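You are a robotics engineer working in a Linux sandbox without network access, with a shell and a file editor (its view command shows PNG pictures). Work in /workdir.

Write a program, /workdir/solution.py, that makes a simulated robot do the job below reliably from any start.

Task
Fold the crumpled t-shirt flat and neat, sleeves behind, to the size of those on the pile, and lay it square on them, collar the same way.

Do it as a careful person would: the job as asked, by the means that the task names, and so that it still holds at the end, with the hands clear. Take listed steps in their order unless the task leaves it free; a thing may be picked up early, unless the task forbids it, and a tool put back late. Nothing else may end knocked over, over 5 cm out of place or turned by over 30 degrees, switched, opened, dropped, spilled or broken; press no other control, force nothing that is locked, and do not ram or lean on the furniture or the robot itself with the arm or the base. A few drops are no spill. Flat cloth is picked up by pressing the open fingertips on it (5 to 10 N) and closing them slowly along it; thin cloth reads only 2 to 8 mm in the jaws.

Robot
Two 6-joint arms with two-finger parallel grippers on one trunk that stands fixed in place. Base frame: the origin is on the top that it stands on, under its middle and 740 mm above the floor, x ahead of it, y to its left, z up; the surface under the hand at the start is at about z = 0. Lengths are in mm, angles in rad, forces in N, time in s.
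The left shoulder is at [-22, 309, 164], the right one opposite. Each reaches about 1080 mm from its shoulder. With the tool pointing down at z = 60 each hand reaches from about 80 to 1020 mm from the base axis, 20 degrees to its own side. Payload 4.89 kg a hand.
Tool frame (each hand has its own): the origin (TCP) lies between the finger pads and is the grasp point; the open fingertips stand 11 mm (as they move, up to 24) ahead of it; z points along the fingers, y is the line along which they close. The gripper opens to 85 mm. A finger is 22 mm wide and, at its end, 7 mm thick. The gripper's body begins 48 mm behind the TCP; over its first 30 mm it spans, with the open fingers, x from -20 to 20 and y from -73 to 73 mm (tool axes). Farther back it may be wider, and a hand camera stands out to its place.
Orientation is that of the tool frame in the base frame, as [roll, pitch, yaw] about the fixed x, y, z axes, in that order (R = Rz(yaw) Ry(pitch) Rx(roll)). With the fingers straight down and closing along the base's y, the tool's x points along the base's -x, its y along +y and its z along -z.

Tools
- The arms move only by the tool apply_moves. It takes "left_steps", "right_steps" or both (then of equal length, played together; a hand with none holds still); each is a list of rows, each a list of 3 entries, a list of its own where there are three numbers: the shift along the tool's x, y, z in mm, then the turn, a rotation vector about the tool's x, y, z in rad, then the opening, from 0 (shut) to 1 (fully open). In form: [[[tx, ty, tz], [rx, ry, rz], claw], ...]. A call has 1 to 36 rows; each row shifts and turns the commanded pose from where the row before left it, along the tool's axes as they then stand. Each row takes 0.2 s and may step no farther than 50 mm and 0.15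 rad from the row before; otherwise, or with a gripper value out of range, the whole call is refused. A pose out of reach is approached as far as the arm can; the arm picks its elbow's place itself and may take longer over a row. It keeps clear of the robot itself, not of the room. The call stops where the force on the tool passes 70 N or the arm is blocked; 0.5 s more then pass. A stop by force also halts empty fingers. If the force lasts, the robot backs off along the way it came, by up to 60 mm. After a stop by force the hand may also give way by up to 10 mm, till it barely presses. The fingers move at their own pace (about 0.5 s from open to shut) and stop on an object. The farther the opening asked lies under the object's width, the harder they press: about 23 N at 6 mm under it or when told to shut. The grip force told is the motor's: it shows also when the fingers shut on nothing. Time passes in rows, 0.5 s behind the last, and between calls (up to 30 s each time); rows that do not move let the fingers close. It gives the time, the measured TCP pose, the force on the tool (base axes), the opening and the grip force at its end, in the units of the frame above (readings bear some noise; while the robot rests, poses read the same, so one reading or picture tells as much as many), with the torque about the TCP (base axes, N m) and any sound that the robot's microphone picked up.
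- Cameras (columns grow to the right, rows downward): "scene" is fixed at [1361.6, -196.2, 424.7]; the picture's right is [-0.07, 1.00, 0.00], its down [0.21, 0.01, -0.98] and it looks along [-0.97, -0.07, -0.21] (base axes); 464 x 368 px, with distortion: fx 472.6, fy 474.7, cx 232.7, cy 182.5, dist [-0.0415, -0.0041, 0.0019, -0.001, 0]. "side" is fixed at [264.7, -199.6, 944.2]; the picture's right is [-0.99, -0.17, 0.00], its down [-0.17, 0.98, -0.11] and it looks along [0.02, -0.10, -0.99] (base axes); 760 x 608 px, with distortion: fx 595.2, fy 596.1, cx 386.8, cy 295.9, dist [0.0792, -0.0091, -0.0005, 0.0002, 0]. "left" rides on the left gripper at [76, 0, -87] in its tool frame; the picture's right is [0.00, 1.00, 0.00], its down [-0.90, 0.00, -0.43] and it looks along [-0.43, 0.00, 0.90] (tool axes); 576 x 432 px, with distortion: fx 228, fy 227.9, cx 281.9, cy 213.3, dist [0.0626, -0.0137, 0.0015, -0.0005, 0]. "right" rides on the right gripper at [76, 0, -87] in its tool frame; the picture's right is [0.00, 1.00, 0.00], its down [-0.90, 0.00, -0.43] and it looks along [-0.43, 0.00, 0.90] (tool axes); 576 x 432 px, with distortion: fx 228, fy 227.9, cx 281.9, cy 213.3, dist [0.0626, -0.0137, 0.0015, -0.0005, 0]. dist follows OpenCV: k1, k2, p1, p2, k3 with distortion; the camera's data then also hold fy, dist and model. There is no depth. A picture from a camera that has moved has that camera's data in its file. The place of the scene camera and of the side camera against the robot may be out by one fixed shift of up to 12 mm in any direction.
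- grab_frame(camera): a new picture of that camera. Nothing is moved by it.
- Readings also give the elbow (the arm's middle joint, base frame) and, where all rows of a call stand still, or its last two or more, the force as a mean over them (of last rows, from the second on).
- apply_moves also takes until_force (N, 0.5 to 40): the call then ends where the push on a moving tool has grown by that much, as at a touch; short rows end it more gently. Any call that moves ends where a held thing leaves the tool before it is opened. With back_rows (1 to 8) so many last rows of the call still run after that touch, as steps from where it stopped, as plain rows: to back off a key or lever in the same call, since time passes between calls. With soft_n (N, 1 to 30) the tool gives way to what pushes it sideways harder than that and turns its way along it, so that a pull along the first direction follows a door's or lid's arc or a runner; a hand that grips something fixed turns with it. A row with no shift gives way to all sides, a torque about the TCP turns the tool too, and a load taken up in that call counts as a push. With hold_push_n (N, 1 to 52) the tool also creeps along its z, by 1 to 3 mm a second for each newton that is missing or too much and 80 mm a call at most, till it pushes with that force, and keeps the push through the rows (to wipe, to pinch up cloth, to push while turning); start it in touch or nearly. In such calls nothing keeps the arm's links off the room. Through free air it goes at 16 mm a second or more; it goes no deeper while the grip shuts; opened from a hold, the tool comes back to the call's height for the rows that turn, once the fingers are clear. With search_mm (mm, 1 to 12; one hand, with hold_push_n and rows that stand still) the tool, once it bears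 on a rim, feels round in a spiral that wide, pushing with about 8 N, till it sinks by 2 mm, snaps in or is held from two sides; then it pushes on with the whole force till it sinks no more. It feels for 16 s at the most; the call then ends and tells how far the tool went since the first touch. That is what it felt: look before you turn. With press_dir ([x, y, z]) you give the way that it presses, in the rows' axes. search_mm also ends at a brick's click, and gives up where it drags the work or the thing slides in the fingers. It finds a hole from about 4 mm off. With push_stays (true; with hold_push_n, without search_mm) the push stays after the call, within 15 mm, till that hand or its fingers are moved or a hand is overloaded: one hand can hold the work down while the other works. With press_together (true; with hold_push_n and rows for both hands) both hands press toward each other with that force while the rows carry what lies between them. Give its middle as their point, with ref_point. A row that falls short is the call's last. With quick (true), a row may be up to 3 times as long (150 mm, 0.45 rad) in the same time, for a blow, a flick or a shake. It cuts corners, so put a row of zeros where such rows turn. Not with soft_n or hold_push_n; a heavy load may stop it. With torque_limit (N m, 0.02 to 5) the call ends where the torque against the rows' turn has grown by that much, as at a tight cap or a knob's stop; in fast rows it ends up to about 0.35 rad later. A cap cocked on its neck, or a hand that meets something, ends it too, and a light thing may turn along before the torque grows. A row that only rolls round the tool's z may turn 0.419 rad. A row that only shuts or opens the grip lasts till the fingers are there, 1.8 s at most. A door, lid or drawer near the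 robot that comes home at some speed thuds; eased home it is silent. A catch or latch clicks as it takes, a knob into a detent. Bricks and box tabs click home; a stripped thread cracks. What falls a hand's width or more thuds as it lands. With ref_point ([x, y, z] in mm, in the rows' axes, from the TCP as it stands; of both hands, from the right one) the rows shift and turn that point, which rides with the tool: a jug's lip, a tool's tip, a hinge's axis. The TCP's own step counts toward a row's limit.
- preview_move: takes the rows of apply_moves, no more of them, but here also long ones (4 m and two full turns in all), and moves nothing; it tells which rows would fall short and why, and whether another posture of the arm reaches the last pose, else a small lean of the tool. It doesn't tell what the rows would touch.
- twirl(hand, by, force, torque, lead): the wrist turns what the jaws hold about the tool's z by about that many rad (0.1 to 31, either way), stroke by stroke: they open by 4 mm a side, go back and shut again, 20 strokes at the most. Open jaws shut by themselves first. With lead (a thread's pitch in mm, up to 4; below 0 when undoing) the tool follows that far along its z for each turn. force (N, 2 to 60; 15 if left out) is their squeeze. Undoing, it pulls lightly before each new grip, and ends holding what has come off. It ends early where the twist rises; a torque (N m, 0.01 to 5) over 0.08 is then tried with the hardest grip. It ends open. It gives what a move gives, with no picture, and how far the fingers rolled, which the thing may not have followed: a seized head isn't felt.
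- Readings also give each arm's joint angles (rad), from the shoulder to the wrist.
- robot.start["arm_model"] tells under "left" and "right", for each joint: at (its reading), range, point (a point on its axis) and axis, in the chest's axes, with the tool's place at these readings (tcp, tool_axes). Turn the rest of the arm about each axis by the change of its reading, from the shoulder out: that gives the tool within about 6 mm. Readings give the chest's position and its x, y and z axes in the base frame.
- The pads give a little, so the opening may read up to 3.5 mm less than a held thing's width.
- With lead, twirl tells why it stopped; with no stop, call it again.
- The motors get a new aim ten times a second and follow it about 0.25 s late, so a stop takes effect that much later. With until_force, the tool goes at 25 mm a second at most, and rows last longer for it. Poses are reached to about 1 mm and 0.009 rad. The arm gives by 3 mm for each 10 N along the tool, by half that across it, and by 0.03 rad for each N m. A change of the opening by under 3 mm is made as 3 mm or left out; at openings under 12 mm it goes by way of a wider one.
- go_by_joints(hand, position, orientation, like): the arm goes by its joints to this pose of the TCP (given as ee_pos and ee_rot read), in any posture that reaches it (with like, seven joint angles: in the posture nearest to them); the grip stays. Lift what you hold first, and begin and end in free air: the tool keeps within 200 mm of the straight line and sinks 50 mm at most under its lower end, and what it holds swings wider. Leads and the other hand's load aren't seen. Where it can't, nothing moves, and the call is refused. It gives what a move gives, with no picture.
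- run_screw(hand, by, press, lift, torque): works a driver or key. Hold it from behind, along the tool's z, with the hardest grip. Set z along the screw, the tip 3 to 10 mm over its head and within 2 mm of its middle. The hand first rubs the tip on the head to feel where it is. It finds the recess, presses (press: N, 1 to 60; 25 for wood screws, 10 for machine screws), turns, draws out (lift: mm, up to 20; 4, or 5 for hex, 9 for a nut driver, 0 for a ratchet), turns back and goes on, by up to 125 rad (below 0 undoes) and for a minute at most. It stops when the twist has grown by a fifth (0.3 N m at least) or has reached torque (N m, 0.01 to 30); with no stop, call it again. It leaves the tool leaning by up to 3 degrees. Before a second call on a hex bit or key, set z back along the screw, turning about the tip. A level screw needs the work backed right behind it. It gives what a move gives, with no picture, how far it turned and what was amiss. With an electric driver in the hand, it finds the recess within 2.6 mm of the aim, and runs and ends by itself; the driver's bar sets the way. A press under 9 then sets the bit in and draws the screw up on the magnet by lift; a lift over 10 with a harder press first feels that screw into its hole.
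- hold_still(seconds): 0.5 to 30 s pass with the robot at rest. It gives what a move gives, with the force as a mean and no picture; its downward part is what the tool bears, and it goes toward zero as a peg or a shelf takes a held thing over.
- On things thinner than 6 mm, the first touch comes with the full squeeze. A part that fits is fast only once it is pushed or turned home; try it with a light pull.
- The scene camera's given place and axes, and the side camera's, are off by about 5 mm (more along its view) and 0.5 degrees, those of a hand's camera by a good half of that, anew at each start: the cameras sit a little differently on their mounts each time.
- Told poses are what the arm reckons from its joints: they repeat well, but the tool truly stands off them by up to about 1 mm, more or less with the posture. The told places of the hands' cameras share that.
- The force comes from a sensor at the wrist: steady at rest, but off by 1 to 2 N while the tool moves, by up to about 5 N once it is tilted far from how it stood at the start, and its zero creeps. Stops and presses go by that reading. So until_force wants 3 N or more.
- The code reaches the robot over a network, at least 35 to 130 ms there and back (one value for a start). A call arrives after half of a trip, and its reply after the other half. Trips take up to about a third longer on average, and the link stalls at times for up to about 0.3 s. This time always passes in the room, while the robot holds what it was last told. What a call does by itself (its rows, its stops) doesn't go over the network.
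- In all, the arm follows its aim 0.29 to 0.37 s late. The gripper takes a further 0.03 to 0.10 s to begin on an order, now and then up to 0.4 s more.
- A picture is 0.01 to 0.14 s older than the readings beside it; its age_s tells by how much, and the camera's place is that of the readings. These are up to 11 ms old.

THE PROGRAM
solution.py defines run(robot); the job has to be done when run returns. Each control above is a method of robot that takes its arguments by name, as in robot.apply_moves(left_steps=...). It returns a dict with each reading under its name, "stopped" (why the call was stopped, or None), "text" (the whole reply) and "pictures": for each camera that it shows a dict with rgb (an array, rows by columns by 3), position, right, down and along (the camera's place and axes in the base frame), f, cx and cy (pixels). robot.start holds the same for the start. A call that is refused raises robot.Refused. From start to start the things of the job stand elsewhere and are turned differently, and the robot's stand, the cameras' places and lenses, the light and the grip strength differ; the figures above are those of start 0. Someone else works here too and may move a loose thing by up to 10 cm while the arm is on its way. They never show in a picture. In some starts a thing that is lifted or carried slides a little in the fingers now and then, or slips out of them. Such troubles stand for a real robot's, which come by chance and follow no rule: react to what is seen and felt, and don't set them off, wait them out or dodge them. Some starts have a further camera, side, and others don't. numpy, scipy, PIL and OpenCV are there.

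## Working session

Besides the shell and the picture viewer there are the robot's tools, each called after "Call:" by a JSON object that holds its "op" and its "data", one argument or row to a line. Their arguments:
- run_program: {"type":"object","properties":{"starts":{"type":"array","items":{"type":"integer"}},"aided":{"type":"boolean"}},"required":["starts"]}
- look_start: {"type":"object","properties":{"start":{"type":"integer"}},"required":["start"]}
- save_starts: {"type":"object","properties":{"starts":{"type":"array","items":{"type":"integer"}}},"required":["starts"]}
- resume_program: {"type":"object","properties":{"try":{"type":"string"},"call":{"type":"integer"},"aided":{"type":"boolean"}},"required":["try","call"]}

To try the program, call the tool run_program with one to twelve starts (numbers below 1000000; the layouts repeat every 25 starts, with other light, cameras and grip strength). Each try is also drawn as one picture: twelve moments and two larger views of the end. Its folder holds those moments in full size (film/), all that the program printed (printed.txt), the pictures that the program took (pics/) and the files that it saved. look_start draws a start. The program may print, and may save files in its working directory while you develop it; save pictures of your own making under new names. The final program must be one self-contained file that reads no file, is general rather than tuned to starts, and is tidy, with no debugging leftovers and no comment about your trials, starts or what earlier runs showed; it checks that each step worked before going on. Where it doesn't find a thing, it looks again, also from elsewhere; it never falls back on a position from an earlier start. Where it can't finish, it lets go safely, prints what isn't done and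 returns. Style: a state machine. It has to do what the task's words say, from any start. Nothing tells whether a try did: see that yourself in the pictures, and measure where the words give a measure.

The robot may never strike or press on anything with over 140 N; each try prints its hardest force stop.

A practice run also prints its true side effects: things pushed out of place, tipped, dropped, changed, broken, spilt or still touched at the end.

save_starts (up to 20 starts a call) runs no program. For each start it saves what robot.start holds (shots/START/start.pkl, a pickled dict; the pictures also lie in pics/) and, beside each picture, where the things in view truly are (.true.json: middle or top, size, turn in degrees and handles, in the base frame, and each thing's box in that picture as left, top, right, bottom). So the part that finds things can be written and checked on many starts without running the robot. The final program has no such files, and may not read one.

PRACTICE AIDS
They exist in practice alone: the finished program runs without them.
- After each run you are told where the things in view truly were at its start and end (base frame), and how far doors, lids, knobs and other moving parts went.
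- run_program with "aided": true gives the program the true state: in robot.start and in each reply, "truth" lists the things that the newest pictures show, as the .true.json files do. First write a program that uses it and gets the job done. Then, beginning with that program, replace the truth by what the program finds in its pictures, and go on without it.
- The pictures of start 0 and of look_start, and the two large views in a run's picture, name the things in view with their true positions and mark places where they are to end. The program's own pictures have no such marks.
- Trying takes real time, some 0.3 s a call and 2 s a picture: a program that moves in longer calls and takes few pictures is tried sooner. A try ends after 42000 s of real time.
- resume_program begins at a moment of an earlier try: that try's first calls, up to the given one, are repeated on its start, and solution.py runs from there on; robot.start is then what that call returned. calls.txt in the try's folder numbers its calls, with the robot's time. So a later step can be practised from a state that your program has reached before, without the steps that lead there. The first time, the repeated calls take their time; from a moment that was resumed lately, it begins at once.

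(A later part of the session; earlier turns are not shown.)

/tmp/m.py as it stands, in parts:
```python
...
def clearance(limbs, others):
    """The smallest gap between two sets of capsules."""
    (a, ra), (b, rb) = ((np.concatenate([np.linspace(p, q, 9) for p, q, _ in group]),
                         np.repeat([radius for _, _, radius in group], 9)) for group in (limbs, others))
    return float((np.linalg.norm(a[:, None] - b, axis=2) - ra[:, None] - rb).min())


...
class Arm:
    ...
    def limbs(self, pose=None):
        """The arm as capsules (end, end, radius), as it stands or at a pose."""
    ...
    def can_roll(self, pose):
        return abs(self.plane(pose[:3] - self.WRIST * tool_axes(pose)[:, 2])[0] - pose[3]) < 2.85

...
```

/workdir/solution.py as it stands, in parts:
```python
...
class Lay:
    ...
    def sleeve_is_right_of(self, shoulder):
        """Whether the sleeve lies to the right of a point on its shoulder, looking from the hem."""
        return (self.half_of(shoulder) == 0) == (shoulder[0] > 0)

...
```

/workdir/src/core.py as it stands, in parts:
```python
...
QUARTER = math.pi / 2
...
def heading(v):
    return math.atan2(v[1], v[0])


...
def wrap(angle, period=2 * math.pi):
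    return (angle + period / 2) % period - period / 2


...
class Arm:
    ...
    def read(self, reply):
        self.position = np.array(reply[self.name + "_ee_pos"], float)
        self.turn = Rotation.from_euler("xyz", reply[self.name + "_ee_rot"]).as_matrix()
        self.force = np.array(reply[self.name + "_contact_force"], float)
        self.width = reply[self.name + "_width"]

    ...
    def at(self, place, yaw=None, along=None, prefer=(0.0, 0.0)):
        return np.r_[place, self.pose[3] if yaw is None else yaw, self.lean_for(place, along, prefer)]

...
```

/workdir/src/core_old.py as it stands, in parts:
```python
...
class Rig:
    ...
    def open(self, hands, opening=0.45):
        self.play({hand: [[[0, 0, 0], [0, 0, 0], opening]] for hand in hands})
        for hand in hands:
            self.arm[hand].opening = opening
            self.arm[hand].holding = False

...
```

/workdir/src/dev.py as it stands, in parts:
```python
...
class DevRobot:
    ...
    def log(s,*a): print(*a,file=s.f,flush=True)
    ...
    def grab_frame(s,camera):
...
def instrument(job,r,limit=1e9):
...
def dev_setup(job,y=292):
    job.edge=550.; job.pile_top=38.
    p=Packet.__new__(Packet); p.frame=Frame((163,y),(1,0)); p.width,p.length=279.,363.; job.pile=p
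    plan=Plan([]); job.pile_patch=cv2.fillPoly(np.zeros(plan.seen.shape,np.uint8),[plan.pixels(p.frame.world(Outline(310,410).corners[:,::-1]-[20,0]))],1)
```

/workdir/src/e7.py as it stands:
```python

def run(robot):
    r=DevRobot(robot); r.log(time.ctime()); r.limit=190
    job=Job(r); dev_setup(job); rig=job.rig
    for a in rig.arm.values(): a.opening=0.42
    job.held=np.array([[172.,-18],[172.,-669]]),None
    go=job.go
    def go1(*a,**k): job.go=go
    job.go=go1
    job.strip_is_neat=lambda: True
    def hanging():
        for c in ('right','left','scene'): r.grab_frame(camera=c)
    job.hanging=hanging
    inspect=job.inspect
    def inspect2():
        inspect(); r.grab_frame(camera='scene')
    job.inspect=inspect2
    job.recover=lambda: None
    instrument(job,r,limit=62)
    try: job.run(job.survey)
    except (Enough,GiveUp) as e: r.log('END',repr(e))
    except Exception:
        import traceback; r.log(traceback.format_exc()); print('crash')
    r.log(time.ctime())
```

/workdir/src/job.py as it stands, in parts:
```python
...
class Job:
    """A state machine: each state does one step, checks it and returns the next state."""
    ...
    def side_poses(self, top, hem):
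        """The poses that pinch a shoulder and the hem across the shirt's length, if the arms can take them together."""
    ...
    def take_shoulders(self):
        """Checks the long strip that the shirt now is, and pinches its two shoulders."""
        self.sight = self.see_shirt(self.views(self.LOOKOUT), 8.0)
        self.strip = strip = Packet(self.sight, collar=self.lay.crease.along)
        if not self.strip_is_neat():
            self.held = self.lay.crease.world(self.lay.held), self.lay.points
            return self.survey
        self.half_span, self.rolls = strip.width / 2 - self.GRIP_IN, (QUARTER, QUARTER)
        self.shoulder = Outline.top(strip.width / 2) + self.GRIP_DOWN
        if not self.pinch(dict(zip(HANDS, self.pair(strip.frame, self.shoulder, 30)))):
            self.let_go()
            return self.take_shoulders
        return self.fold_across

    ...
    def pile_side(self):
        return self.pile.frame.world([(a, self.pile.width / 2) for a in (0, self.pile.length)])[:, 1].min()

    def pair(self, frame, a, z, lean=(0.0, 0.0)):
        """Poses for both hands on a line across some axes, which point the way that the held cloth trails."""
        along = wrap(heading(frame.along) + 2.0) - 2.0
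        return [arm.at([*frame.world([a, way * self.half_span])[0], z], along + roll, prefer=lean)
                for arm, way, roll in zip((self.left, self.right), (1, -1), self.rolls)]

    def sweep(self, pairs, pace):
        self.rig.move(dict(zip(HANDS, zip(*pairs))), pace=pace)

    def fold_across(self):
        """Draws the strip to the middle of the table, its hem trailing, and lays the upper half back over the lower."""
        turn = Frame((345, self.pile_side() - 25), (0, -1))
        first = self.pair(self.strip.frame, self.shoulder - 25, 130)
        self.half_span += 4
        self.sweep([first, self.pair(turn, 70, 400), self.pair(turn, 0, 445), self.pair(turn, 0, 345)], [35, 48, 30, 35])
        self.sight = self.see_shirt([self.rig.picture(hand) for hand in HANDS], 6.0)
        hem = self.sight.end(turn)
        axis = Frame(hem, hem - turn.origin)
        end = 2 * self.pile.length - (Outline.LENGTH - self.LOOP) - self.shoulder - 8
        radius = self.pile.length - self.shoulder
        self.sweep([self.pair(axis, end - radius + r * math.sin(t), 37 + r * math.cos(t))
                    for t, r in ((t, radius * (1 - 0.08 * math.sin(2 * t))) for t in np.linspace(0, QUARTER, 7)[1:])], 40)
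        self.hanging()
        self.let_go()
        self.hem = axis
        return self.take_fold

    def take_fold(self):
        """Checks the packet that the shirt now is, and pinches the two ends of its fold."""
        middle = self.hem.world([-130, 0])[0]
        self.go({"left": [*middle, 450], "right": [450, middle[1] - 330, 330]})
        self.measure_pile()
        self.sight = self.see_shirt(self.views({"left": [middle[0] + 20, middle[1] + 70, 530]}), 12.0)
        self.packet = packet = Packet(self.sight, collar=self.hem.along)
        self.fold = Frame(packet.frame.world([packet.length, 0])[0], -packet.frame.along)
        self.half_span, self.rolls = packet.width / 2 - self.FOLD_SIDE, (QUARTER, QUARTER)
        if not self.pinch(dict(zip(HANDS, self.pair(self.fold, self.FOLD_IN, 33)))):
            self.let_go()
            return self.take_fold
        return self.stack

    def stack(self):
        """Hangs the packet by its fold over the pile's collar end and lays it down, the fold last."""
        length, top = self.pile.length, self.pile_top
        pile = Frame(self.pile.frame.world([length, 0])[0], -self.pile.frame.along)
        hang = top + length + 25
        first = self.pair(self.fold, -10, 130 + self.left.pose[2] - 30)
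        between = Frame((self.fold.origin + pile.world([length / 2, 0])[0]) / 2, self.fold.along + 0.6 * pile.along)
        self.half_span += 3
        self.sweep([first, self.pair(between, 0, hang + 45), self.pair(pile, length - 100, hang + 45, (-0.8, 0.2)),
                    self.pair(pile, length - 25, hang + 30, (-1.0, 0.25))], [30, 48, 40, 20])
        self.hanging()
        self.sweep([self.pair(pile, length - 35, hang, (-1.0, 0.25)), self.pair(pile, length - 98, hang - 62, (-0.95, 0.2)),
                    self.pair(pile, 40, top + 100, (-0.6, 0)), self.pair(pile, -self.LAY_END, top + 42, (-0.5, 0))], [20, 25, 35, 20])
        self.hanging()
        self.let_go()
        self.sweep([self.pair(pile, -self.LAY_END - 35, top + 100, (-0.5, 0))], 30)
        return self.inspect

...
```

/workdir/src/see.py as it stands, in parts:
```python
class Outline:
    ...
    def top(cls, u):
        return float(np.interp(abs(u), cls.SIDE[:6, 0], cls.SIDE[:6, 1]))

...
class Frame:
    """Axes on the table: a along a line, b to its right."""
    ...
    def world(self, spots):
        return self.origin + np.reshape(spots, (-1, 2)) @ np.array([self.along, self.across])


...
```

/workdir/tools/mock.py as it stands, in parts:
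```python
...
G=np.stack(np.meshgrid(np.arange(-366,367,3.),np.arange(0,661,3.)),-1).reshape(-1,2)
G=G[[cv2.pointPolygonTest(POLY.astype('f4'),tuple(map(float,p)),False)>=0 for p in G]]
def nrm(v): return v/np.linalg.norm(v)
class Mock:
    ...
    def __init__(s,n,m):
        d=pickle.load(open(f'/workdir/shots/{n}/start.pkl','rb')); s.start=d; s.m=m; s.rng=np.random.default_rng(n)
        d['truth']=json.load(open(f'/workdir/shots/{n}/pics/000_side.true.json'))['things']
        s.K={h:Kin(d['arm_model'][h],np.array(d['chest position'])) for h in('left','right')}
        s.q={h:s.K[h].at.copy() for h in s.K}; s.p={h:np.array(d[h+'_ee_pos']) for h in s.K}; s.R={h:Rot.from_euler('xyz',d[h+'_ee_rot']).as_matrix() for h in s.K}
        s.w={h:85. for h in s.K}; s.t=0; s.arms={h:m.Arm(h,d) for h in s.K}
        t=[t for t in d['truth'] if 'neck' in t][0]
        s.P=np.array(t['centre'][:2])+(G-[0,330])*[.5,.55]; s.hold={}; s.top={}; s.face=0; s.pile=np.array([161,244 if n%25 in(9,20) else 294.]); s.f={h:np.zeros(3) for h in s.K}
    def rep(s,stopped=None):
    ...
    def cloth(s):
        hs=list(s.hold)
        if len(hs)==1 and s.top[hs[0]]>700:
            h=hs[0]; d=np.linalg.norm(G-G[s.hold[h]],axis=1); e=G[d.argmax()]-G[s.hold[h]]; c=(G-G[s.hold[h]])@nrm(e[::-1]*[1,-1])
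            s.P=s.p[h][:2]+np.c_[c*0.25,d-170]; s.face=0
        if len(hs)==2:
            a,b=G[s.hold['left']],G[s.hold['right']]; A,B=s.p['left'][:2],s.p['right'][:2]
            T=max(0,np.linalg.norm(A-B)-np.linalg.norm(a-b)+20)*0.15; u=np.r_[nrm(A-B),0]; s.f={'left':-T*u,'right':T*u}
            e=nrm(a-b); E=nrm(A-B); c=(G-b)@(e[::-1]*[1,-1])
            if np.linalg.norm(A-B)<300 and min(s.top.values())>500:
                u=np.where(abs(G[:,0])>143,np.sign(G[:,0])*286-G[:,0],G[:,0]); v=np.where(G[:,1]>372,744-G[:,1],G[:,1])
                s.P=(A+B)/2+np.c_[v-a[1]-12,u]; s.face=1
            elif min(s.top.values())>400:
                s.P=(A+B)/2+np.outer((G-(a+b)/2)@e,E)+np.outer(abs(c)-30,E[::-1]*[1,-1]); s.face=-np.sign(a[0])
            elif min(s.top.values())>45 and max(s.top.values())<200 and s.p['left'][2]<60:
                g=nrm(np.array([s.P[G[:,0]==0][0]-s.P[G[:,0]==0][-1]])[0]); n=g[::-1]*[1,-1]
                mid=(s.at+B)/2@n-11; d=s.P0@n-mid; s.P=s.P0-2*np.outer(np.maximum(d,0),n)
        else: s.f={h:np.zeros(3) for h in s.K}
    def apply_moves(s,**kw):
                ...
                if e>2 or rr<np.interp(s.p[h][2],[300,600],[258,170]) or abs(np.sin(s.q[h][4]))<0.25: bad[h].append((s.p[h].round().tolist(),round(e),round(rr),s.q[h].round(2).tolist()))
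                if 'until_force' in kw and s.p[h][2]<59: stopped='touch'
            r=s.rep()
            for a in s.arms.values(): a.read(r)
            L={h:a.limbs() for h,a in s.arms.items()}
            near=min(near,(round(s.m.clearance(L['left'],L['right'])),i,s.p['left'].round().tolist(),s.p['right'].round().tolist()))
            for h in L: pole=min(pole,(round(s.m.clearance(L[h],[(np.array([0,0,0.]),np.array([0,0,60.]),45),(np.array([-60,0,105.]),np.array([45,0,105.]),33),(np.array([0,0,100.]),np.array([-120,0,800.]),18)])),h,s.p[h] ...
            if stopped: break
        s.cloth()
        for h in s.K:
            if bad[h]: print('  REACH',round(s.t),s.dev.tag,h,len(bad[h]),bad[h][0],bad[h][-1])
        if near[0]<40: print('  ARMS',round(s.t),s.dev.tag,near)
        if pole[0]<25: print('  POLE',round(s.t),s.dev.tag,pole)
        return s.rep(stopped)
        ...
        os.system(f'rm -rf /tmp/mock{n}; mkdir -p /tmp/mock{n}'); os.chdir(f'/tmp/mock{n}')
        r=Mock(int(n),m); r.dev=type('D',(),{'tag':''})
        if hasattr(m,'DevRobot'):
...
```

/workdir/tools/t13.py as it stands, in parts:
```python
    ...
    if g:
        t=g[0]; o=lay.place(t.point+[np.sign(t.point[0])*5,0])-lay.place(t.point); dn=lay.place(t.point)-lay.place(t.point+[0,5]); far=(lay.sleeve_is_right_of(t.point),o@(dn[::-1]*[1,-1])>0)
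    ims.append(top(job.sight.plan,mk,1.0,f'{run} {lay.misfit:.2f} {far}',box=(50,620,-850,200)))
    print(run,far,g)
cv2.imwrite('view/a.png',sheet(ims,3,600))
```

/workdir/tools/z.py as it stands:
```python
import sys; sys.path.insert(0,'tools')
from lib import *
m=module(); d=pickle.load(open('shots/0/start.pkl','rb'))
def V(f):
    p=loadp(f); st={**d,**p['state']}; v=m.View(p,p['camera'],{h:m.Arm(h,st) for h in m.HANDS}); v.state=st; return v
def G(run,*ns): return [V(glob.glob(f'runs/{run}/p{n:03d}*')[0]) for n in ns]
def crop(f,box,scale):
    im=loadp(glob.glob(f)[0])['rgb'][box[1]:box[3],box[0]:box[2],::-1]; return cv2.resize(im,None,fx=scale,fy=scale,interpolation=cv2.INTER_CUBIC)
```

```bash
cd /workdir; python3 - <<'E'
s=open('tools/mock.py').read()
a=s.index("            if np.linalg.norm(A-B)<300 and min"); b=s.index("        else: s.f={h:np.zeros(3)")
s=s[:a]+'''            tag=s.dev.tag; U=np.where(abs(G[:,0])>140,np.sign(G[:,0])*280-G[:,0],G[:,0]); n=E[::-1]*[1,-1]
            if tag=='fold_across':
                if s.p['left'][2]>200: s.P=(A+B)/2-np.outer(np.maximum(G[:,1]-365,0),n)+np.outer(U,E); s.hemat=((A+B)/2-295*n)
                else:
                    L=(np.linalg.norm((A+B)/2-s.hemat)+61+625)/2; s.P=(A+B)/2-61*n+np.outer(np.where(G[:,1]<L,G[:,1],np.maximum(2*L-G[:,1],L-260)),n)+np.outer(U,E); s.L=L
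                s.face=0
            elif tag in('stack','restack'):
                s.P=(A+B)/2+np.outer(np.where(G[:,1]<s.L,G[:,1]-s.L,s.L-G[:,1]),n)+np.outer(U,E); s.face=1
            elif tag=='spread' and min(s.top.values())>400:
                if s.w0.get('laid'):
                    mid=(s.w0['B']+B)/2; e2=nrm(A-mid); n2=e2[::-1]*[1,-1]; d=(s.w0['P']-(A-26*n2))@n2; s.P=s.w0['P']-2*np.outer(np.minimum(d,0),n2)
                else:
                    s.P=(A+B)/2+np.outer((G-(a+b)/2)@e,E)+np.outer(abs(c)-26,n); s.face=-np.sign(a[0])
                    if s.p['left'][2]<60: s.w0={'laid':1,'B':B.copy(),'P':s.P.copy()}
            elif tag=='fold_far_side' and min(s.top.values())>45:
                g=nrm(np.array([s.P[G[:,0]==0][0]-s.P[G[:,0]==0][-1]])[0]); n=g[::-1]*[1,-1]
                mid=(s.at+B)/2@n-11; d=s.P0@n-mid; s.P=s.P0-2*np.outer(np.maximum(d,0),n)
'''+s[b:].replace("        else: s.f={h:np.zeros(3) for h in s.K}","        else: s.f={h:np.zeros(3) for h in s.K}; s.w0={}",1)
s=s.replace("s.hold={}; s.top={};","s.hold={}; s.top={}; s.w0={};")
s=s.replace("r=Mock(int(n),m); r.dev","r=Mock(int(n),m); r.dev")
s=s.replace("        s.cloth()\n","        s.cloth(); s.n=getattr(s,'n',0)+1\n")
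open('tools/mock.py','w').write(s)
s=open('tools/t13.py').read()
s=s.replace("lay.sleeve_is_right_of(t.point)","(t.half==0)==(t.point[0]>0)").replace("print(run,far,g)","print(run,far,g, g and {h:p.round(2).tolist() for h,p in job.side_poses(*g).items()})")
open('tools/t13.py','w').write(s)
E
cat > src/e5.py <<'E'

def run(robot):
    r=DevRobot(robot); r.log(time.ctime()); r.limit=235
    job=Job(r)
    def hanging():
        for c in ('right','left','scene'): r.grab_frame(camera=c)
    job.hanging=hanging
    inspect=job.inspect
    def inspect2():
        nxt=inspect(); r.grab_frame(camera='scene'); return nxt
    job.inspect=inspect2
    instrument(job,r,limit=125)
    try: job.run()
    except (Enough,GiveUp) as e: r.log('END',repr(e))
    except Exception:
        import traceback; r.log(traceback.format_exc()); print('crash')
    r.log(time.ctime())
E
cat src/core.py src/see.py src/job.py src/dev.py src/e5.py > solution.py; python3 tools/mock.py 12 3; cut -c1-170 /tmp/mock12/log.txt | tail -75; python3 tools/t13.py | cut -c1-420
```

```text
  POLE 45 spread (23, 'left', [176.0, 15.0, 37.0])
  POLE 46 spread (23, 'left', [176.0, 15.0, 37.0])
  POLE 86 take_shoulders (15, 'left', [119.0, -83.0, 42.0])
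  POLE 89 take_shoulders (16, 'left', [119.0, -83.0, 30.0])
  POLE 93 fold_across (12, 'left', [118.0, -75.0, 63.0])
  ARMS 98 fold_across (-6, 17, [214.0, -255.0, 65.0], [481.0, -254.0, 65.0])
  ARMS 99 fold_across (-2, 0, [215.0, -263.0, 37.0], [481.0, -262.0, 37.0])
  ARMS 101 take_fold (-9, 0, [215.0, -263.0, 85.0], [481.0, -262.0, 85.0])
  ARMS 119 stack (35, 18, [244.0, 325.0, 499.0], [346.0, 148.0, 499.0])
start 12 sim time 129
  POLE 43 spread (22, 'left', [176.0, -7.0, 37.0])
  POLE 44 spread (22, 'left', [176.0, -7.0, 37.0])
  POLE 100 take_shoulders (9, 'left', [115.0, -79.0, 42.0])
  POLE 103 take_shoulders (10, 'left', [115.0, -79.0, 30.0])
  POLE 107 fold_across (7, 'left', [114.0, -71.0, 63.0])
  ARMS 112 fold_across (-4, 17, [218.0, -257.0, 65.0], [475.0, -256.0, 65.0])
  ARMS 113 fold_across (0, 0, [218.0, -265.0, 37.0], [475.0, -264.0, 37.0])
  ARMS 115 take_fold (-7, 0, [218.0, -265.0, 85.0], [475.0, -264.0, 85.0])
  ARMS 133 stack (34, 17, [244.0, 317.0, 499.0], [354.0, 145.0, 499.0])
start 3 sim time 143
#21 [    1] t=38.2 spread n=1  L[608 -3 570] w3.0 F[-0.0 -0.0 -0.0] R[608 -597 570] w3.0 F[0.0 0.0 0.0] 
#22 [    1] t=39.2 spread n=1  L[608 21 570] w3.0 F[-0.0 -2.3 -0.0] R[608 -621 570] w3.0 F[0.0 2.3 0.0] 
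#23 [    1] t=40.2 spread n=1  L[608 45 570] w3.0 F[-0.0 -9.5 -0.0] R[608 -645 570] w3.0 F[0.0 9.5 0.0] 
#24 [    1] t=44.6 spread n=18  L[176 15 37] w3.0 F[-0.0 -8.7 -0.0] R[176 -670 37] w3.0 F[0.0 8.7 0.0] 
#25 [    1] t=45.6 spread n=1  L[176 15 37] w35.7 F[0.0 0.0 0.0] R[176 -670 37] w35.7 F[0.0 0.0 0.0] 
-- survey at call 25
#26 [    1] t=48.4 survey n=10  L[300 -80 560] w35.7 F[0.0 0.0 0.0] R[330 -580 560] w35.7 F[0.0 0.0 0.0] 
#27 pic 7 left survey ([[464, -400, 5], [160, -730, 5], [584, -494, 5], [220, 20, 5], [452, -119, 5]], 0.3)
#28 pic 8 right survey ([[464, -400, 5], [160, -730, 5], [584, -494, 5], [220, 20, 5], [452, -119, 5]], 0.3)
   halves [[0.79, 58.0, 378.0], [0.79, 58.0, 378.0]]
   2 t=48.4 survey>take_side mis 0.06 lw False up True cr 391 208
-- take_side at call 28
#29 [    2] t=51.8 take_side n=13  L[523 -256 30] w35.7 F[0.0 0.0 0.0] R[164 -670 30] w35.7 F[0.0 0.0 0.0] 
#30 [    2] t=55.4 take_side n=9 push L[523 -256 30] w3.0 F[-0.4 -0.4 -0.0] R[164 -670 30] w3.0 F[0.4 0.4 0.0] 
-- spread at call 30
#31 [    2] t=58.4 spread n=11  L[608 -50 570] w3.0 F[-0.0 -2.3 -0.0] R[608 -610 570] w3.0 F[0.0 2.3 0.0] 
#32 [    2] t=59.4 spread n=1  L[608 -41 570] w3.0 F[-0.0 -5.0 -0.0] R[608 -619 570] w3.0 F[0.0 5.0 0.0] 
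#33 [    2] t=64.0 spread n=19  L[129 -88 37] w3.0 F[0.3 -4.3 -0.0] R[172 -660 37] w3.0 F[-0.3 4.3 0.0] 
#34 [    2] t=65.8 spread n=5  L[129 -88 37] w3.0 F[0.5 -4.1 -0.0] R[194 -657 38] w3.0 F[-0.5 4.1 0.0] 
#35 [    2] t=66.8 spread n=1  L[129 -88 37] w35.7 F[0.0 0.0 0.0] R[194 -657 38] w35.7 F[0.0 0.0 0.0] 
-- survey at call 35
#36 [    2] t=69.8 survey n=11  L[300 -80 560] w35.7 F[0.0 0.0 0.0] R[330 -580 560] w35.7 F[0.0 0.0 0.0] 
#37 pic 9 left survey ([[548, -637, 5], [207, -682, 5], [321, -211, 5], [622, -157, 5], [244, -33, 5]], 0.3)
#38 pic 10 right survey ([[548, -637, 5], [207, -682, 5], [321, -211, 5], [622, -157, 5], [244, -33, 5]], 0.3)
   halves [[-0.03, 149.0, 348.0], [-0.03, 149.0, 348.0]]
   3 t=69.8 survey>fold_far_side mis 0.06 lw True up False cr 141 157
-- fold_far_side at call 38
#39 [    3] t=72.6 fold_far_side n=10  L[530 -125 30] w35.7 F[0.0 0.0 0.0] R[524 -620 30] w35.7 F[0.0 0.0 0.0] 
#40 [    3] t=76.2 fold_far_side n=9 push L[530 -125 30] w3.0 F[-0.0 -3.4 -0.0] R[524 -620 30] w3.0 F[0.0 3.4 0.0] 
#41 [    3] t=79.0 fold_far_side n=10  L[311 -146 38] w3.0 F[0.7 -3.3 -0.0] R[409 -631 38] w3.0 F[-0.7 3.3 0.0] 
#42 [    3] t=80.0 fold_far_side n=1  L[311 -146 38] w35.7 F[0.0 0.0 0.0] R[409 -631 38] w35.7 F[0.0 0.0 0.0] 
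-- take_shoulders at call 42
#43 [    3] t=82.6 take_shoulders n=9  L[300 -80 560] w35.7 F[0.0 0.0 0.0] R[330 -580 560] w35.7 F[0.0 0.0 0.0] 
#44 pic 11 left take_shoulders ([[368, -658, 5], [207, -682, 5], [321, -211, 5], [185, -209, 5], [244, -33, 5]], 0.3)
#45 pic 12 right take_shoulders ([[368, -658, 5], [207, -682, 5], [321, -211, 5], [185, -209, 5], [244, -33, 5]], 0.3)
#46 [    3] t=85.6 take_shoulders n=11  L[119 -83 30] w35.7 F[0.0 0.0 0.0] R[376 -56 30] w35.7 F[0.0 0.0 0.0] 
#47 [    3] t=89.2 take_shoulders n=9 push L[119 -83 30] w3.0 F[3.5 0.4 -0.0] R[376 -56 30] w3.0 F[-3.5 -0.4 0.0] 
   4 t=89.2 take_shoulders>fold_across w 288 l 656 bulge 6 mis 1.8
-- fold_across at call 47
#48 [    4] t=93.2 fold_across n=16  L[212 120 345] w3.0 F[4.7 -0.0 -0.0] R[478 120 345] w3.0 F[-4.7 0.0 0.0] 
#49 pic 13 left fold_across ([[394, -169, 5], [296, -169, 5], [425, 120, 5], [265, 120, 5], [345, 120, 5]], 0.3)
#50 pic 14 right fold_across ([[394, -169, 5], [296, -169, 5], [425, 120, 5], [265, 120, 5], [345, 120, 5]], 0.3)
#51 [    4] t=97.8 fold_across n=19  L[214 -264 37] w3.0 F[4.7 0.0 -0.0] R[481 -262 37] w3.0 F[-4.7 -0.0 0.0] 
#52 pic 15 right fold_across ([[396, -196, 5], [298, -197, 5], [427, -137, 5], [267, -138, 5], [348, -306, 5]], 0.3)
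#53 pic 16 left fold_across ([[396, -196, 5], [298, -197, 5], [427, -137, 5], [267, -138, 5], [348, -306, 5]], 0.3)
#54 pic 17 scene fold_across ([[396, -196, 5], [298, -197, 5], [427, -137, 5], [267, -138, 5], [348, -306, 5]], 0.3)
#55 [    4] t=98.8 fold_across n=1  L[214 -264 37] w35.7 F[0.0 0.0 0.0] R[481 -262 37] w35.7 F[0.0 0.0 0.0] 
   5 t=98.8 fold_across>take_fold hem [ 347. -170.] -89.6
-- take_fold at call 55
#56 [    4] t=101.0 take_fold n=7  L[346 -40 450] w35.7 F[0.0 0.0 0.0] R[450 -370 330] w35.7 F[0.0 0.0 0.0] 
#57 [    4] t=102.8 take_fold n=5  L[394 274 130] w35.7 F[0.0 0.0 0.0] R[450 -370 330] w35.7 F[0.0 0.0 0.0] 
#58 [    4] t=104.8 take_fold n=6  L[374 284 530] w35.7 F[0.0 0.0 0.0] R[450 -370 330] w35.7 F[0.0 0.0 0.0] 
#59 pic 18 left take_fold ([[396, -196, 5], [298, -197, 5], [427, -137, 5], [267, -138, 5], [348, -306, 5]], 0.3)
#60 [    4] t=106.2 take_fold n=3  L[366 30 530] w35.7 F[0.0 0.0 0.0] R[450 -370 330] w35.7 F[0.0 0.0 0.0] 
#61 pic 19 left take_fold ([[396, -196, 5], [298, -197, 5], [427, -137, 5], [267, -138, 5], [348, -306, 5]], 0.3)
#62 [    5] t=108.8 take_fold n=9  L[232 50 33] w35.7 F[0.0 0.0 0.0] R[461 53 33] w35.7 F[0.0 0.0 0.0] 
#63 [    5] t=112.4 take_fold n=9 push L[232 50 33] w3.0 F[3.7 0.0 -0.0] R[461 53 33] w3.0 F[-3.7 -0.0 0.0] 
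   6 t=112.4 take_fold>stack w 274 l 378 bulge 2 mis 1.0
   pile [[341. 294.]] 0.0 297 390 top 39.0 edge 553.0
-- stack at call 63
#64 [    5] t=119.0 stack n=29  L[171 412 484] w3.0 F[-0.0 -4.6 -0.0] R[171 176 484] w3.0 F[0.0 4.6 0.0] 
#65 pic 20 right stack ([[-96, 245, 5], [-96, 343, 5], [-30, 214, 5], [-30, 374, 5], [-198, 294, 5]], 0.3)
#66 pic 21 left stack ([[-96, 245, 5], [-96, 343, 5], [-30, 214, 5], [-30, 374, 5], [-198, 294, 5]], 0.3)
#67 pic 22 scene stack ([[-96, 245, 5], [-96, 343, 5], [-30, 214, 5], [-30, 374, 5], [-198, 294, 5]], 0.3)
#68 [    5] t=124.0 stack n=21  L[541 412 81] w3.0 F[-0.0 -4.6 -0.0] R[541 176 81] w3.0 F[0.0 4.6 0.0] 
#69 pic 23 right stack ([[274, 245, 5], [274, 343, 5], [340, 214, 5], [340, 374, 5], [172, 294, 5]], 0.3)
#70 pic 24 left stack ([[274, 245, 5], [274, 343, 5], [340, 214, 5], [340, 374, 5], [172, 294, 5]], 0.3)
#71 pic 25 scene stack ([[274, 245, 5], [274, 343, 5], [340, 214, 5], [340, 374, 5], [172, 294, 5]], 0.3)
#72 [    5] t=125.0 stack n=1  L[541 412 81] w35.7 F[0.0 0.0 0.0] R[541 176 81] w35.7 F[0.0 0.0 0.0] 
#73 [    5] t=126.4 stack n=3  L[576 412 139] w35.7 F[0.0 0.0 0.0] R[576 176 139] w35.7 F[0.0 0.0 0.0] 
-- inspect at call 73
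#74 [    5] t=129.0 inspect n=9  L[361 274 530] w35.7 F[0.0 0.0 0.0] R[470 -150 330] w35.7 F[0.0 0.0 0.0] 
#75 pic 26 left inspect ([[274, 245, 5], [274, 343, 5], [340, 214, 5], [340, 374, 5], [172, 294, 5]], 0.3)
#76 pic 27 scene inspect ([[274, 245, 5], [274, 343, 5], [340, 214, 5], [340, 374, 5], [172, 294, 5]], 0.3)
Tue Dec 29 04:56:45 2026
008_start0 (np.True_, np.True_) (Grip(point=array([-139.5       ,   59.57522124]), place=array([ 466.00084669, -188.80086429]), half=1, cost=0.0), Grip(point=array([-229.06667,  654.3386 ], dtype=float32), place=array([ 114., -622.]), half=1, cost=90.0)) {'left': [466.0, -188.8, 30.0, -2.37, 0.0, 0.0], 'right': [114.0, -622.0, 30.0, -2.37, 0.36, 0.36]}
008_start8 (np.True_, np.True_) (Grip(point=array([-139.5       ,   59.57522124]), place=array([ 446.65096512, -216.4498469 ]), half=1, cost=0.0), Grip(point=array([-198.83955,  600.3332 ], dtype=float32), place=array([ 162., -670.]), half=1, cost=90.0)) {'left': [446.65, -216.45, 30.0, -2.23, 0.0, 0.0], 'right': [162.0, -670.0, 30.0, -2.23, 0.04, 0.08]}
008_start6 (np.True_, np.True_) (Grip(point=array([-139.5       ,   59.57522124]), place=array([ 446.82411668, -225.73696553]), half=1, cost=0.0), Grip(point=array([-207.97035,  605.73083], dtype=float32), place=array([ 176., -668.]), half=0, cost=90.0)) {'left': [446.82, -225.74, 30.0, -2.25, 0.0, 0.0], 'right': [176.0, -668.0, 30.0, -0.77, -0.04, 0.04]}
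008_start1 (np.True_, np.True_) (Grip(point=array([139.5       ,  59.57522124]), place=array([ 397.15376934, -173.15734346]), half=0, cost=np.float64(0.47393063139451463)), Grip(point=array([139.5, 640. ]), place=array([ 203.4158013 , -634.63610329]), half=1, cost=np.float64(15.529063025303738))) {'left': [397.15, -173.16, 30.0, -2.28, 0.0, 0.0], 'right': [203.42, -634.64, 30.0, -0.88, -0.08, 0.08]}
008_start12 (np.True_, np.True_) (Grip(point=array([-139.5       ,   59.57522124]), place=array([ 450.207199  , -333.23498616]), half=1, cost=np.float32(11.025)), Grip(point=array([-216.,  640.]), place=array([ 278.67533327, -745.57154436]), half=0, cost=0.0)) {'left': [450.21, -333.23, 30.0, -2.41, 0.0, 0.0], 'right': [278.68, -745.57, 30.0, -0.6, 0.0, 0.0]}
008_start6 None None None
008_start10 (np.True_, np.True_) (Grip(point=array([-175.        ,   75.28318584]), place=array([399.97525385, -71.64546983]), half=1, cost=np.float64(11.50206482696271)), Grip(point=array([-180.,  640.]), place=array([ 486.00752026, -617.67537725]), half=1, cost=np.float64(1.100053965351846))) {'left': [399.98, -71.65, 30.0, -1.42, 0.0, 0.0], 'right': [486.01, -617.68, 30.0, -1.42, 0.0, 0.0]}
011_start12 (np.True_, np.True_) (Grip(point=array([-139.5       ,   59.57522124]), place=array([450.08456792, -83.76572495]), half=1, cost=np.float64(1.8748799991173026)), Grip(point=array([-216.,  640.]), place=array([ 476.90808047, -675.51004717]), half=1, cost=0.0)) {'left': [450.08, -83.77, 30.0, -1.66, 0.0, 0.0], 'right': [476.91, -675.51, 30.0, -1.66, 0.0, 0.0]}
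008_start4 (np.True_, np.True_) (Grip(point=array([-139.5       ,   59.57522124]), place=array([ 423.41794664, -165.37832793]), half=1, cost=0.0), Grip(point=array([-215.89314,  625.6105 ], dtype=float32), place=array([ 152., -670.]), half=1, cost=90.0)) {'left': [423.42, -165.38, 30.0, -2.17, 0.0, 0.0], 'right': [152.0, -670.0, 30.0, -2.17, 0.04, 0.08]}
```

```bash
cd /workdir; cat > tools/t16.py <<'E'
from z import *
job=m.Job(type('R',(),{'start':d})); m.dev_setup(job)
for a in job.rig.arm.values(): a.width=3
names=['base','housing','upper','elbow','fore','w1','w2','w3','cam','body','fing']
def gap(P):
    A,B=job.left.limbs(P[0]),job.right.limbs(P[1])
    return sorted((round(m.clearance([a],[b])),names[i],names[j]) for i,a in enumerate(A) for j,b in enumerate(B))[:3]
Q=m.QUARTER
job.half_span=129
for rolls in ((Q,Q),(-Q,Q)):
    job.rolls=rolls
    for xc in (345,380,400):
        for y in (-220,-270,-320):
            P=job.pair(m.Frame((xc,y),(0,-1)),0,37); print(rolls[0]>0,xc,y,gap(P),[p[4:].round(2).tolist() for p in P],[a.can_roll(p) for a,p in zip((job.left,job.right),P)])
    P=job.pair(m.Frame((250,-60),(0.1,-1)),0,30); print('pick',gap(P),[a.can_roll(p) for a,p in zip((job.left,job.right),P)])
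    for z in (445,345):
        P=job.pair(m.Frame((380,125),(0,-1)),0,z); print('turn',gap(P),[p[4:].round(2).tolist() for p in P],[a.can_roll(p) for a,p in zip((job.left,job.right),P)])
E
python3 tools/t16.py
```

```text
Traceback (most recent call last):
  File "/workdir/tools/t16.py", line 2, in <module>
    job=m.Job(type('R',(),{'start':d})); m.dev_setup(job)
                                         ^^^^^^^^^^^
AttributeError: module 'm' has no attribute 'dev_setup'
```

```bash
cd /workdir; sed -i "s/m=module();/m=module(('core','see','job','dev'));/" tools/z.py; python3 tools/t16.py
```

```text
True 345 -220 [(20, 'cam', 'housing'), (35, 'cam', 'upper'), (37, 'w2', 'w2')] [[0.0, 0.0], [0.0, 0.0]] [np.True_, np.True_]
True 345 -270 [(-4, 'cam', 'housing'), (4, 'cam', 'upper'), (23, 'w2', 'upper')] [[0.0, 0.0], [0.0, 0.0]] [np.True_, np.True_]
True 345 -320 [(-17, 'cam', 'housing'), (-4, 'w2', 'upper'), (-3, 'cam', 'upper')] [[0.0, 0.0], [0.0, 0.0]] [np.True_, np.True_]
True 380 -220 [(36, 'w2', 'w2'), (36, 'w3', 'w2'), (51, 'cam', 'housing')] [[0.0, 0.0], [0.0, 0.0]] [np.True_, np.True_]
True 380 -270 [(28, 'cam', 'housing'), (34, 'w2', 'w2'), (34, 'w3', 'w2')] [[0.0, 0.0], [0.0, 0.0]] [np.True_, np.True_]
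True 380 -320 [(15, 'w1', 'upper'), (15, 'w2', 'upper'), (16, 'cam', 'housing')] [[0.0, 0.0], [0.0, 0.0]] [np.True_, np.True_]
True 400 -220 [(36, 'w2', 'w2'), (36, 'w3', 'w2'), (56, 'w2', 'w1')] [[0.0, 0.0], [0.0, 0.0]] [np.True_, np.True_]
True 400 -270 [(34, 'w2', 'w2'), (34, 'w3', 'w2'), (47, 'cam', 'housing')] [[0.0, 0.0], [0.0, 0.0]] [np.True_, np.True_]
True 400 -320 [(24, 'w1', 'upper'), (24, 'w2', 'upper'), (35, 'cam', 'housing')] [[0.0, 0.0], [0.0, 0.0]] [np.True_, np.True_]
pick [(58, 'w2', 'w2'), (58, 'w3', 'w2'), (72, 'w2', 'w1')] [np.True_, np.True_]
turn [(82, 'w2', 'w2'), (82, 'w3', 'w2'), (90, 'w2', 'w1')] [[0.0, 0.0], [0.0, 0.04]] [np.True_, np.True_]
turn [(78, 'w2', 'w2'), (78, 'w3', 'w2'), (88, 'w2', 'w1')] [[0.0, 0.0], [0.0, 0.0]] [np.True_, np.True_]
False 345 -220 [(37, 'w2', 'w2'), (37, 'w3', 'w2'), (45, 'w3', 'upper')] [[0.0, 0.0], [0.0, 0.0]] [np.True_, np.True_]
False 345 -270 [(23, 'w2', 'upper'), (24, 'w3', 'upper'), (34, 'w1', 'upper')] [[0.0, 0.0], [0.0, 0.0]] [np.True_, np.True_]
False 345 -320 [(-4, 'w2', 'upper'), (-3, 'w1', 'upper'), (17, 'w3', 'upper')] [[0.0, 0.0], [0.0, 0.0]] [np.True_, np.True_]
False 380 -220 [(36, 'w2', 'w2'), (36, 'w3', 'w2'), (46, 'cam', 'cam')] [[0.0, 0.0], [0.0, 0.0]] [np.True_, np.True_]
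False 380 -270 [(34, 'w2', 'w2'), (34, 'w3', 'w2'), (41, 'w2', 'upper')] [[0.0, 0.0], [0.0, 0.0]] [np.True_, np.True_]
False 380 -320 [(15, 'w1', 'upper'), (15, 'w2', 'upper'), (35, 'w2', 'w2')] [[0.0, 0.0], [0.0, 0.0]] [np.True_, np.True_]
False 400 -220 [(36, 'w2', 'w2'), (36, 'w3', 'w2'), (46, 'cam', 'cam')] [[0.0, 0.0], [0.0, 0.0]] [np.True_, np.True_]
False 400 -270 [(34, 'w2', 'w2'), (34, 'w3', 'w2'), (46, 'cam', 'cam')] [[0.0, 0.0], [0.0, 0.0]] [np.True_, np.True_]
False 400 -320 [(24, 'w1', 'upper'), (24, 'w2', 'upper'), (35, 'w2', 'w2')] [[0.0, 0.0], [0.0, 0.0]] [np.True_, np.True_]
pick [(46, 'cam', 'cam'), (58, 'w2', 'w2'), (58, 'w3', 'w2')] [np.True_, np.True_]
turn [(46, 'cam', 'cam'), (82, 'w2', 'w2'), (82, 'w3', 'w2')] [[0.0, 0.0], [0.0, 0.04]] [np.True_, np.True_]
turn [(46, 'cam', 'cam'), (78, 'w2', 'w2'), (78, 'w3', 'w2')] [[0.0, 0.0], [0.0, 0.0]] [np.True_, np.True_]
```

```bash
cd /workdir; python3 - <<'E'
s=open('src/job.py').read()
s=s.replace("strip.width / 2 - self.GRIP_IN, (QUARTER, QUARTER)","strip.width / 2 - self.GRIP_IN, (-QUARTER, QUARTER)")
s=s.replace('''        return [arm.at([*frame.world([a, way * self.half_span])[0], z], along + roll, prefer=lean)
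                for arm, way, roll in zip((self.left, self.right), (1, -1), self.rolls)]''','''        return [arm.at([*frame.world([a, way * self.half_span])[0], z], along + roll, prefer=prefer)
                for arm, way, roll, prefer in zip((self.left, self.right), (1, -1), self.rolls, np.broadcast_to(lean, (2, 2)))]''')
s=s.replace('''        turn = Frame((345, self.pile_side() - 25), (0, -1))''','''        turn = Frame((self.edge - 160, self.pile_side() - 15), (0, -1))''')
s=s.replace("self.sweep([first, self.pair(turn, 70, 400),","self.sweep([first, self.pair(Frame(turn.origin + [25, 0], turn.along), 110, 400),")
s=s.replace("37 + r * math.cos(t))\n","37 + r * math.cos(t), [(0, 0), (0, 0.2 * t)])\n")
s=s.replace("packet.width / 2 - self.FOLD_SIDE, (QUARTER, QUARTER)","packet.width / 2 - self.FOLD_SIDE, (QUARTER, -QUARTER)")
s=s.replace("(-0.8, 0.2))","[(-0.8, 0.1), (-0.8, 0)])").replace("(-1.0, 0.25))","[(-1.0, 0.25), (-1.0, 0)])").replace("(-0.95, 0.2))","[(-0.95, 0.2), (-0.95, 0)])")
s=s.replace('''        along = wrap(heading(frame.along) + 2.0) - 2.0
        return [arm.at([*frame.world([a, way * self.half_span])[0], z], along + roll, prefer=prefer)''','''        along = wrap(heading(frame.along) + 2.0) - 2.0
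        return [arm.at([*frame.world([a, way * self.half_span])[0], z], along + roll, prefer=prefer)''')
s=s.replace("(QUARTER, -QUARTER)\n","(QUARTER, 3 * QUARTER)\n")
open('src/job.py','w').write(s)
E
grep -n "rolls" src/job.py; cat src/core.py src/see.py src/job.py src/dev.py src/e5.py > solution.py; python3 tools/mock.py 12 9; cut -c1-170 /tmp/mock12/log.txt | tail -38 | grep -v pic
```

```text
358:        self.half_span, self.rolls = strip.width / 2 - self.GRIP_IN, (-QUARTER, QUARTER)
376:                for arm, way, roll, prefer in zip((self.left, self.right), (1, -1), self.rolls, np.broadcast_to(lean, (2, 2)))]
407:        self.half_span, self.rolls = packet.width / 2 - self.FOLD_SIDE, (QUARTER, 3 * QUARTER)
  POLE 45 spread (23, 'left', [176.0, 15.0, 37.0])
  POLE 46 spread (23, 'left', [176.0, 15.0, 37.0])
  POLE 87 take_shoulders (15, 'left', [119.0, -83.0, 42.0])
  POLE 90 take_shoulders (16, 'left', [119.0, -83.0, 30.0])
  POLE 95 fold_across (12, 'left', [118.0, -75.0, 63.0])
start 12 sim time 134
  POLE 43 spread (21, 'left', [176.0, -3.0, 37.0])
  POLE 44 spread (21, 'left', [176.0, -3.0, 37.0])
  ARMS 104 take_shoulders (36, 10, [131.0, -79.0, 193.0], [359.0, -94.0, 193.0])
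  POLE 104 take_shoulders (9, 'left', [116.0, -79.0, 42.0])
  ARMS 108 take_shoulders (36, 0, [116.0, -79.0, 30.0], [361.0, -50.0, 30.0])
  POLE 108 take_shoulders (10, 'left', [116.0, -79.0, 30.0])
  ARMS 112 fold_across (36, 0, [115.0, -71.0, 63.0], [360.0, -42.0, 63.0])
  POLE 112 fold_across (7, 'left', [115.0, -71.0, 63.0])
  ARMS 117 fold_across (20, 18, [269.0, -304.0, 37.0], [525.0, -301.0, 37.0])
  ARMS 118 fold_across (20, 0, [269.0, -304.0, 37.0], [525.0, -301.0, 37.0])
  ARMS 123 take_fold (26, 0, [269.0, -304.0, 85.0], [525.0, -301.0, 85.0])
  ARMS 132 take_fold (35, 10, [292.0, 9.0, 194.0], [504.0, -22.0, 177.0])
  ARMS 136 take_fold (36, 0, [281.0, 10.0, 33.0], [509.0, 13.0, 33.0])
  ARMS 142 stack (36, 0, [281.0, 16.0, 58.0], [509.0, 18.0, 58.0])
start 9 sim time 152
   4 t=90.2 take_shoulders>fold_across w 288 l 656 bulge 6 mis 1.8
-- fold_across at call 47
#48 [    3] t=94.6 fold_across n=18  L[260 130 345] w3.0 F[4.7 -0.0 -0.0] R[526 130 345] w3.0 F[-4.7 0.0 0.0] 
#51 [    4] t=99.2 fold_across n=19  L[262 -254 37] w3.0 F[4.7 0.0 -0.0] R[529 -252 37] w3.0 F[-4.7 -0.0 0.0] 
#55 [    4] t=100.2 fold_across n=1  L[262 -254 37] w35.7 F[0.0 0.0 0.0] R[529 -252 37] w35.7 F[0.0 0.0 0.0] 
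   5 t=100.2 fold_across>take_fold hem [ 395. -160.] -89.6
-- take_fold at call 55
#56 [    4] t=105.0 take_fold n=20  L[394 -30 450] w35.7 F[0.0 0.0 0.0] R[450 -360 330] w35.7 F[0.0 0.0 0.0] 
#57 [    4] t=106.8 take_fold n=5  L[387 273 130] w35.7 F[0.0 0.0 0.0] R[450 -360 330] w35.7 F[0.0 0.0 0.0] 
#58 [    4] t=108.8 take_fold n=6  L[367 283 530] w35.7 F[0.0 0.0 0.0] R[450 -360 330] w35.7 F[0.0 0.0 0.0] 
#60 [    4] t=110.2 take_fold n=3  L[414 40 530] w35.7 F[0.0 0.0 0.0] R[450 -360 330] w35.7 F[0.0 0.0 0.0] 
#62 [    5] t=114.2 take_fold n=16  L[280 60 33] w35.7 F[0.0 0.0 0.0] R[509 63 33] w35.7 F[0.0 0.0 0.0] 
#63 [    5] t=117.8 take_fold n=9 push L[280 60 33] w3.0 F[3.7 0.0 -0.0] R[509 63 33] w3.0 F[-3.7 -0.0 0.0] 
   6 t=117.8 take_fold>stack w 274 l 378 bulge 2 mis 1.0
   pile [[342. 294.]] -0.0 297 392 top 39.0 edge 553.0
-- stack at call 63
#64 [    5] t=124.2 stack n=28  L[171 412 486] w3.0 F[-0.0 -4.6 -0.0] R[171 176 486] w3.0 F[0.0 4.6 0.0] 
#68 [    5] t=129.2 stack n=21  L[543 412 81] w3.0 F[-0.0 -4.6 -0.0] R[543 176 81] w3.0 F[0.0 4.6 0.0] 
#72 [    5] t=130.2 stack n=1  L[543 412 81] w35.7 F[0.0 0.0 0.0] R[543 176 81] w35.7 F[0.0 0.0 0.0] 
#73 [    5] t=131.6 stack n=3  L[578 412 139] w35.7 F[0.0 0.0 0.0] R[578 176 139] w35.7 F[0.0 0.0 0.0] 
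-- inspect at call 73
#74 [    5] t=134.2 inspect n=9  L[362 274 530] w35.7 F[0.0 0.0 0.0] R[470 -150 330] w35.7 F[0.0 0.0 0.0] 
Tue Dec 29 04:57:35 2026
```

```bash
cd /workdir; cat src/core.py src/see.py src/job.py src/dev.py src/e7.py > solution.py; python3 -c "import ast;ast.parse(open('solution.py').read())"
```

```text
(no output)
```

Call:
{"op": "resume_program", "data": {
  "try": "008_start12",
  "call": 24,
  "aided": true
}}

```text
start 12: the program ran to its end; ended at 152 s after 42 calls; force stops 0; side effects: work tee is still touched; picture: runs/014_start12/film.png
truly, at the start (base frame, mm): blue work t-shirt middle [338.0, -174.0, 16.0], its own corners (two of the hem, then the upper outer ends) [[384.0, -154.0, 36.0], [284.0, -84.0, 38.0], [278.0, -179.0, 35.0], [417.0, -192.0, 43.0]], the middle of its top edge [256.0, -280.0, 35.0], 30% lying open
truly, at the end (base frame, mm): blue work t-shirt middle [365.0, 128.0, 125.0], its own corners (two of the hem, then the upper outer ends) [[477.0, 111.0, 24.0], [279.0, 128.0, 8.0], [241.0, 136.0, 38.0], [463.0, 135.0, 1.0]], the middle of its top edge [341.0, 21.0, 2.0], 14% lying open; folded blue t-shirt middle [347.0, 294.0, 29.0], turned 91.0 degrees; folded blue t-shirt middle [329.0, 289.0, 9.0], turned 89.0 degrees
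```

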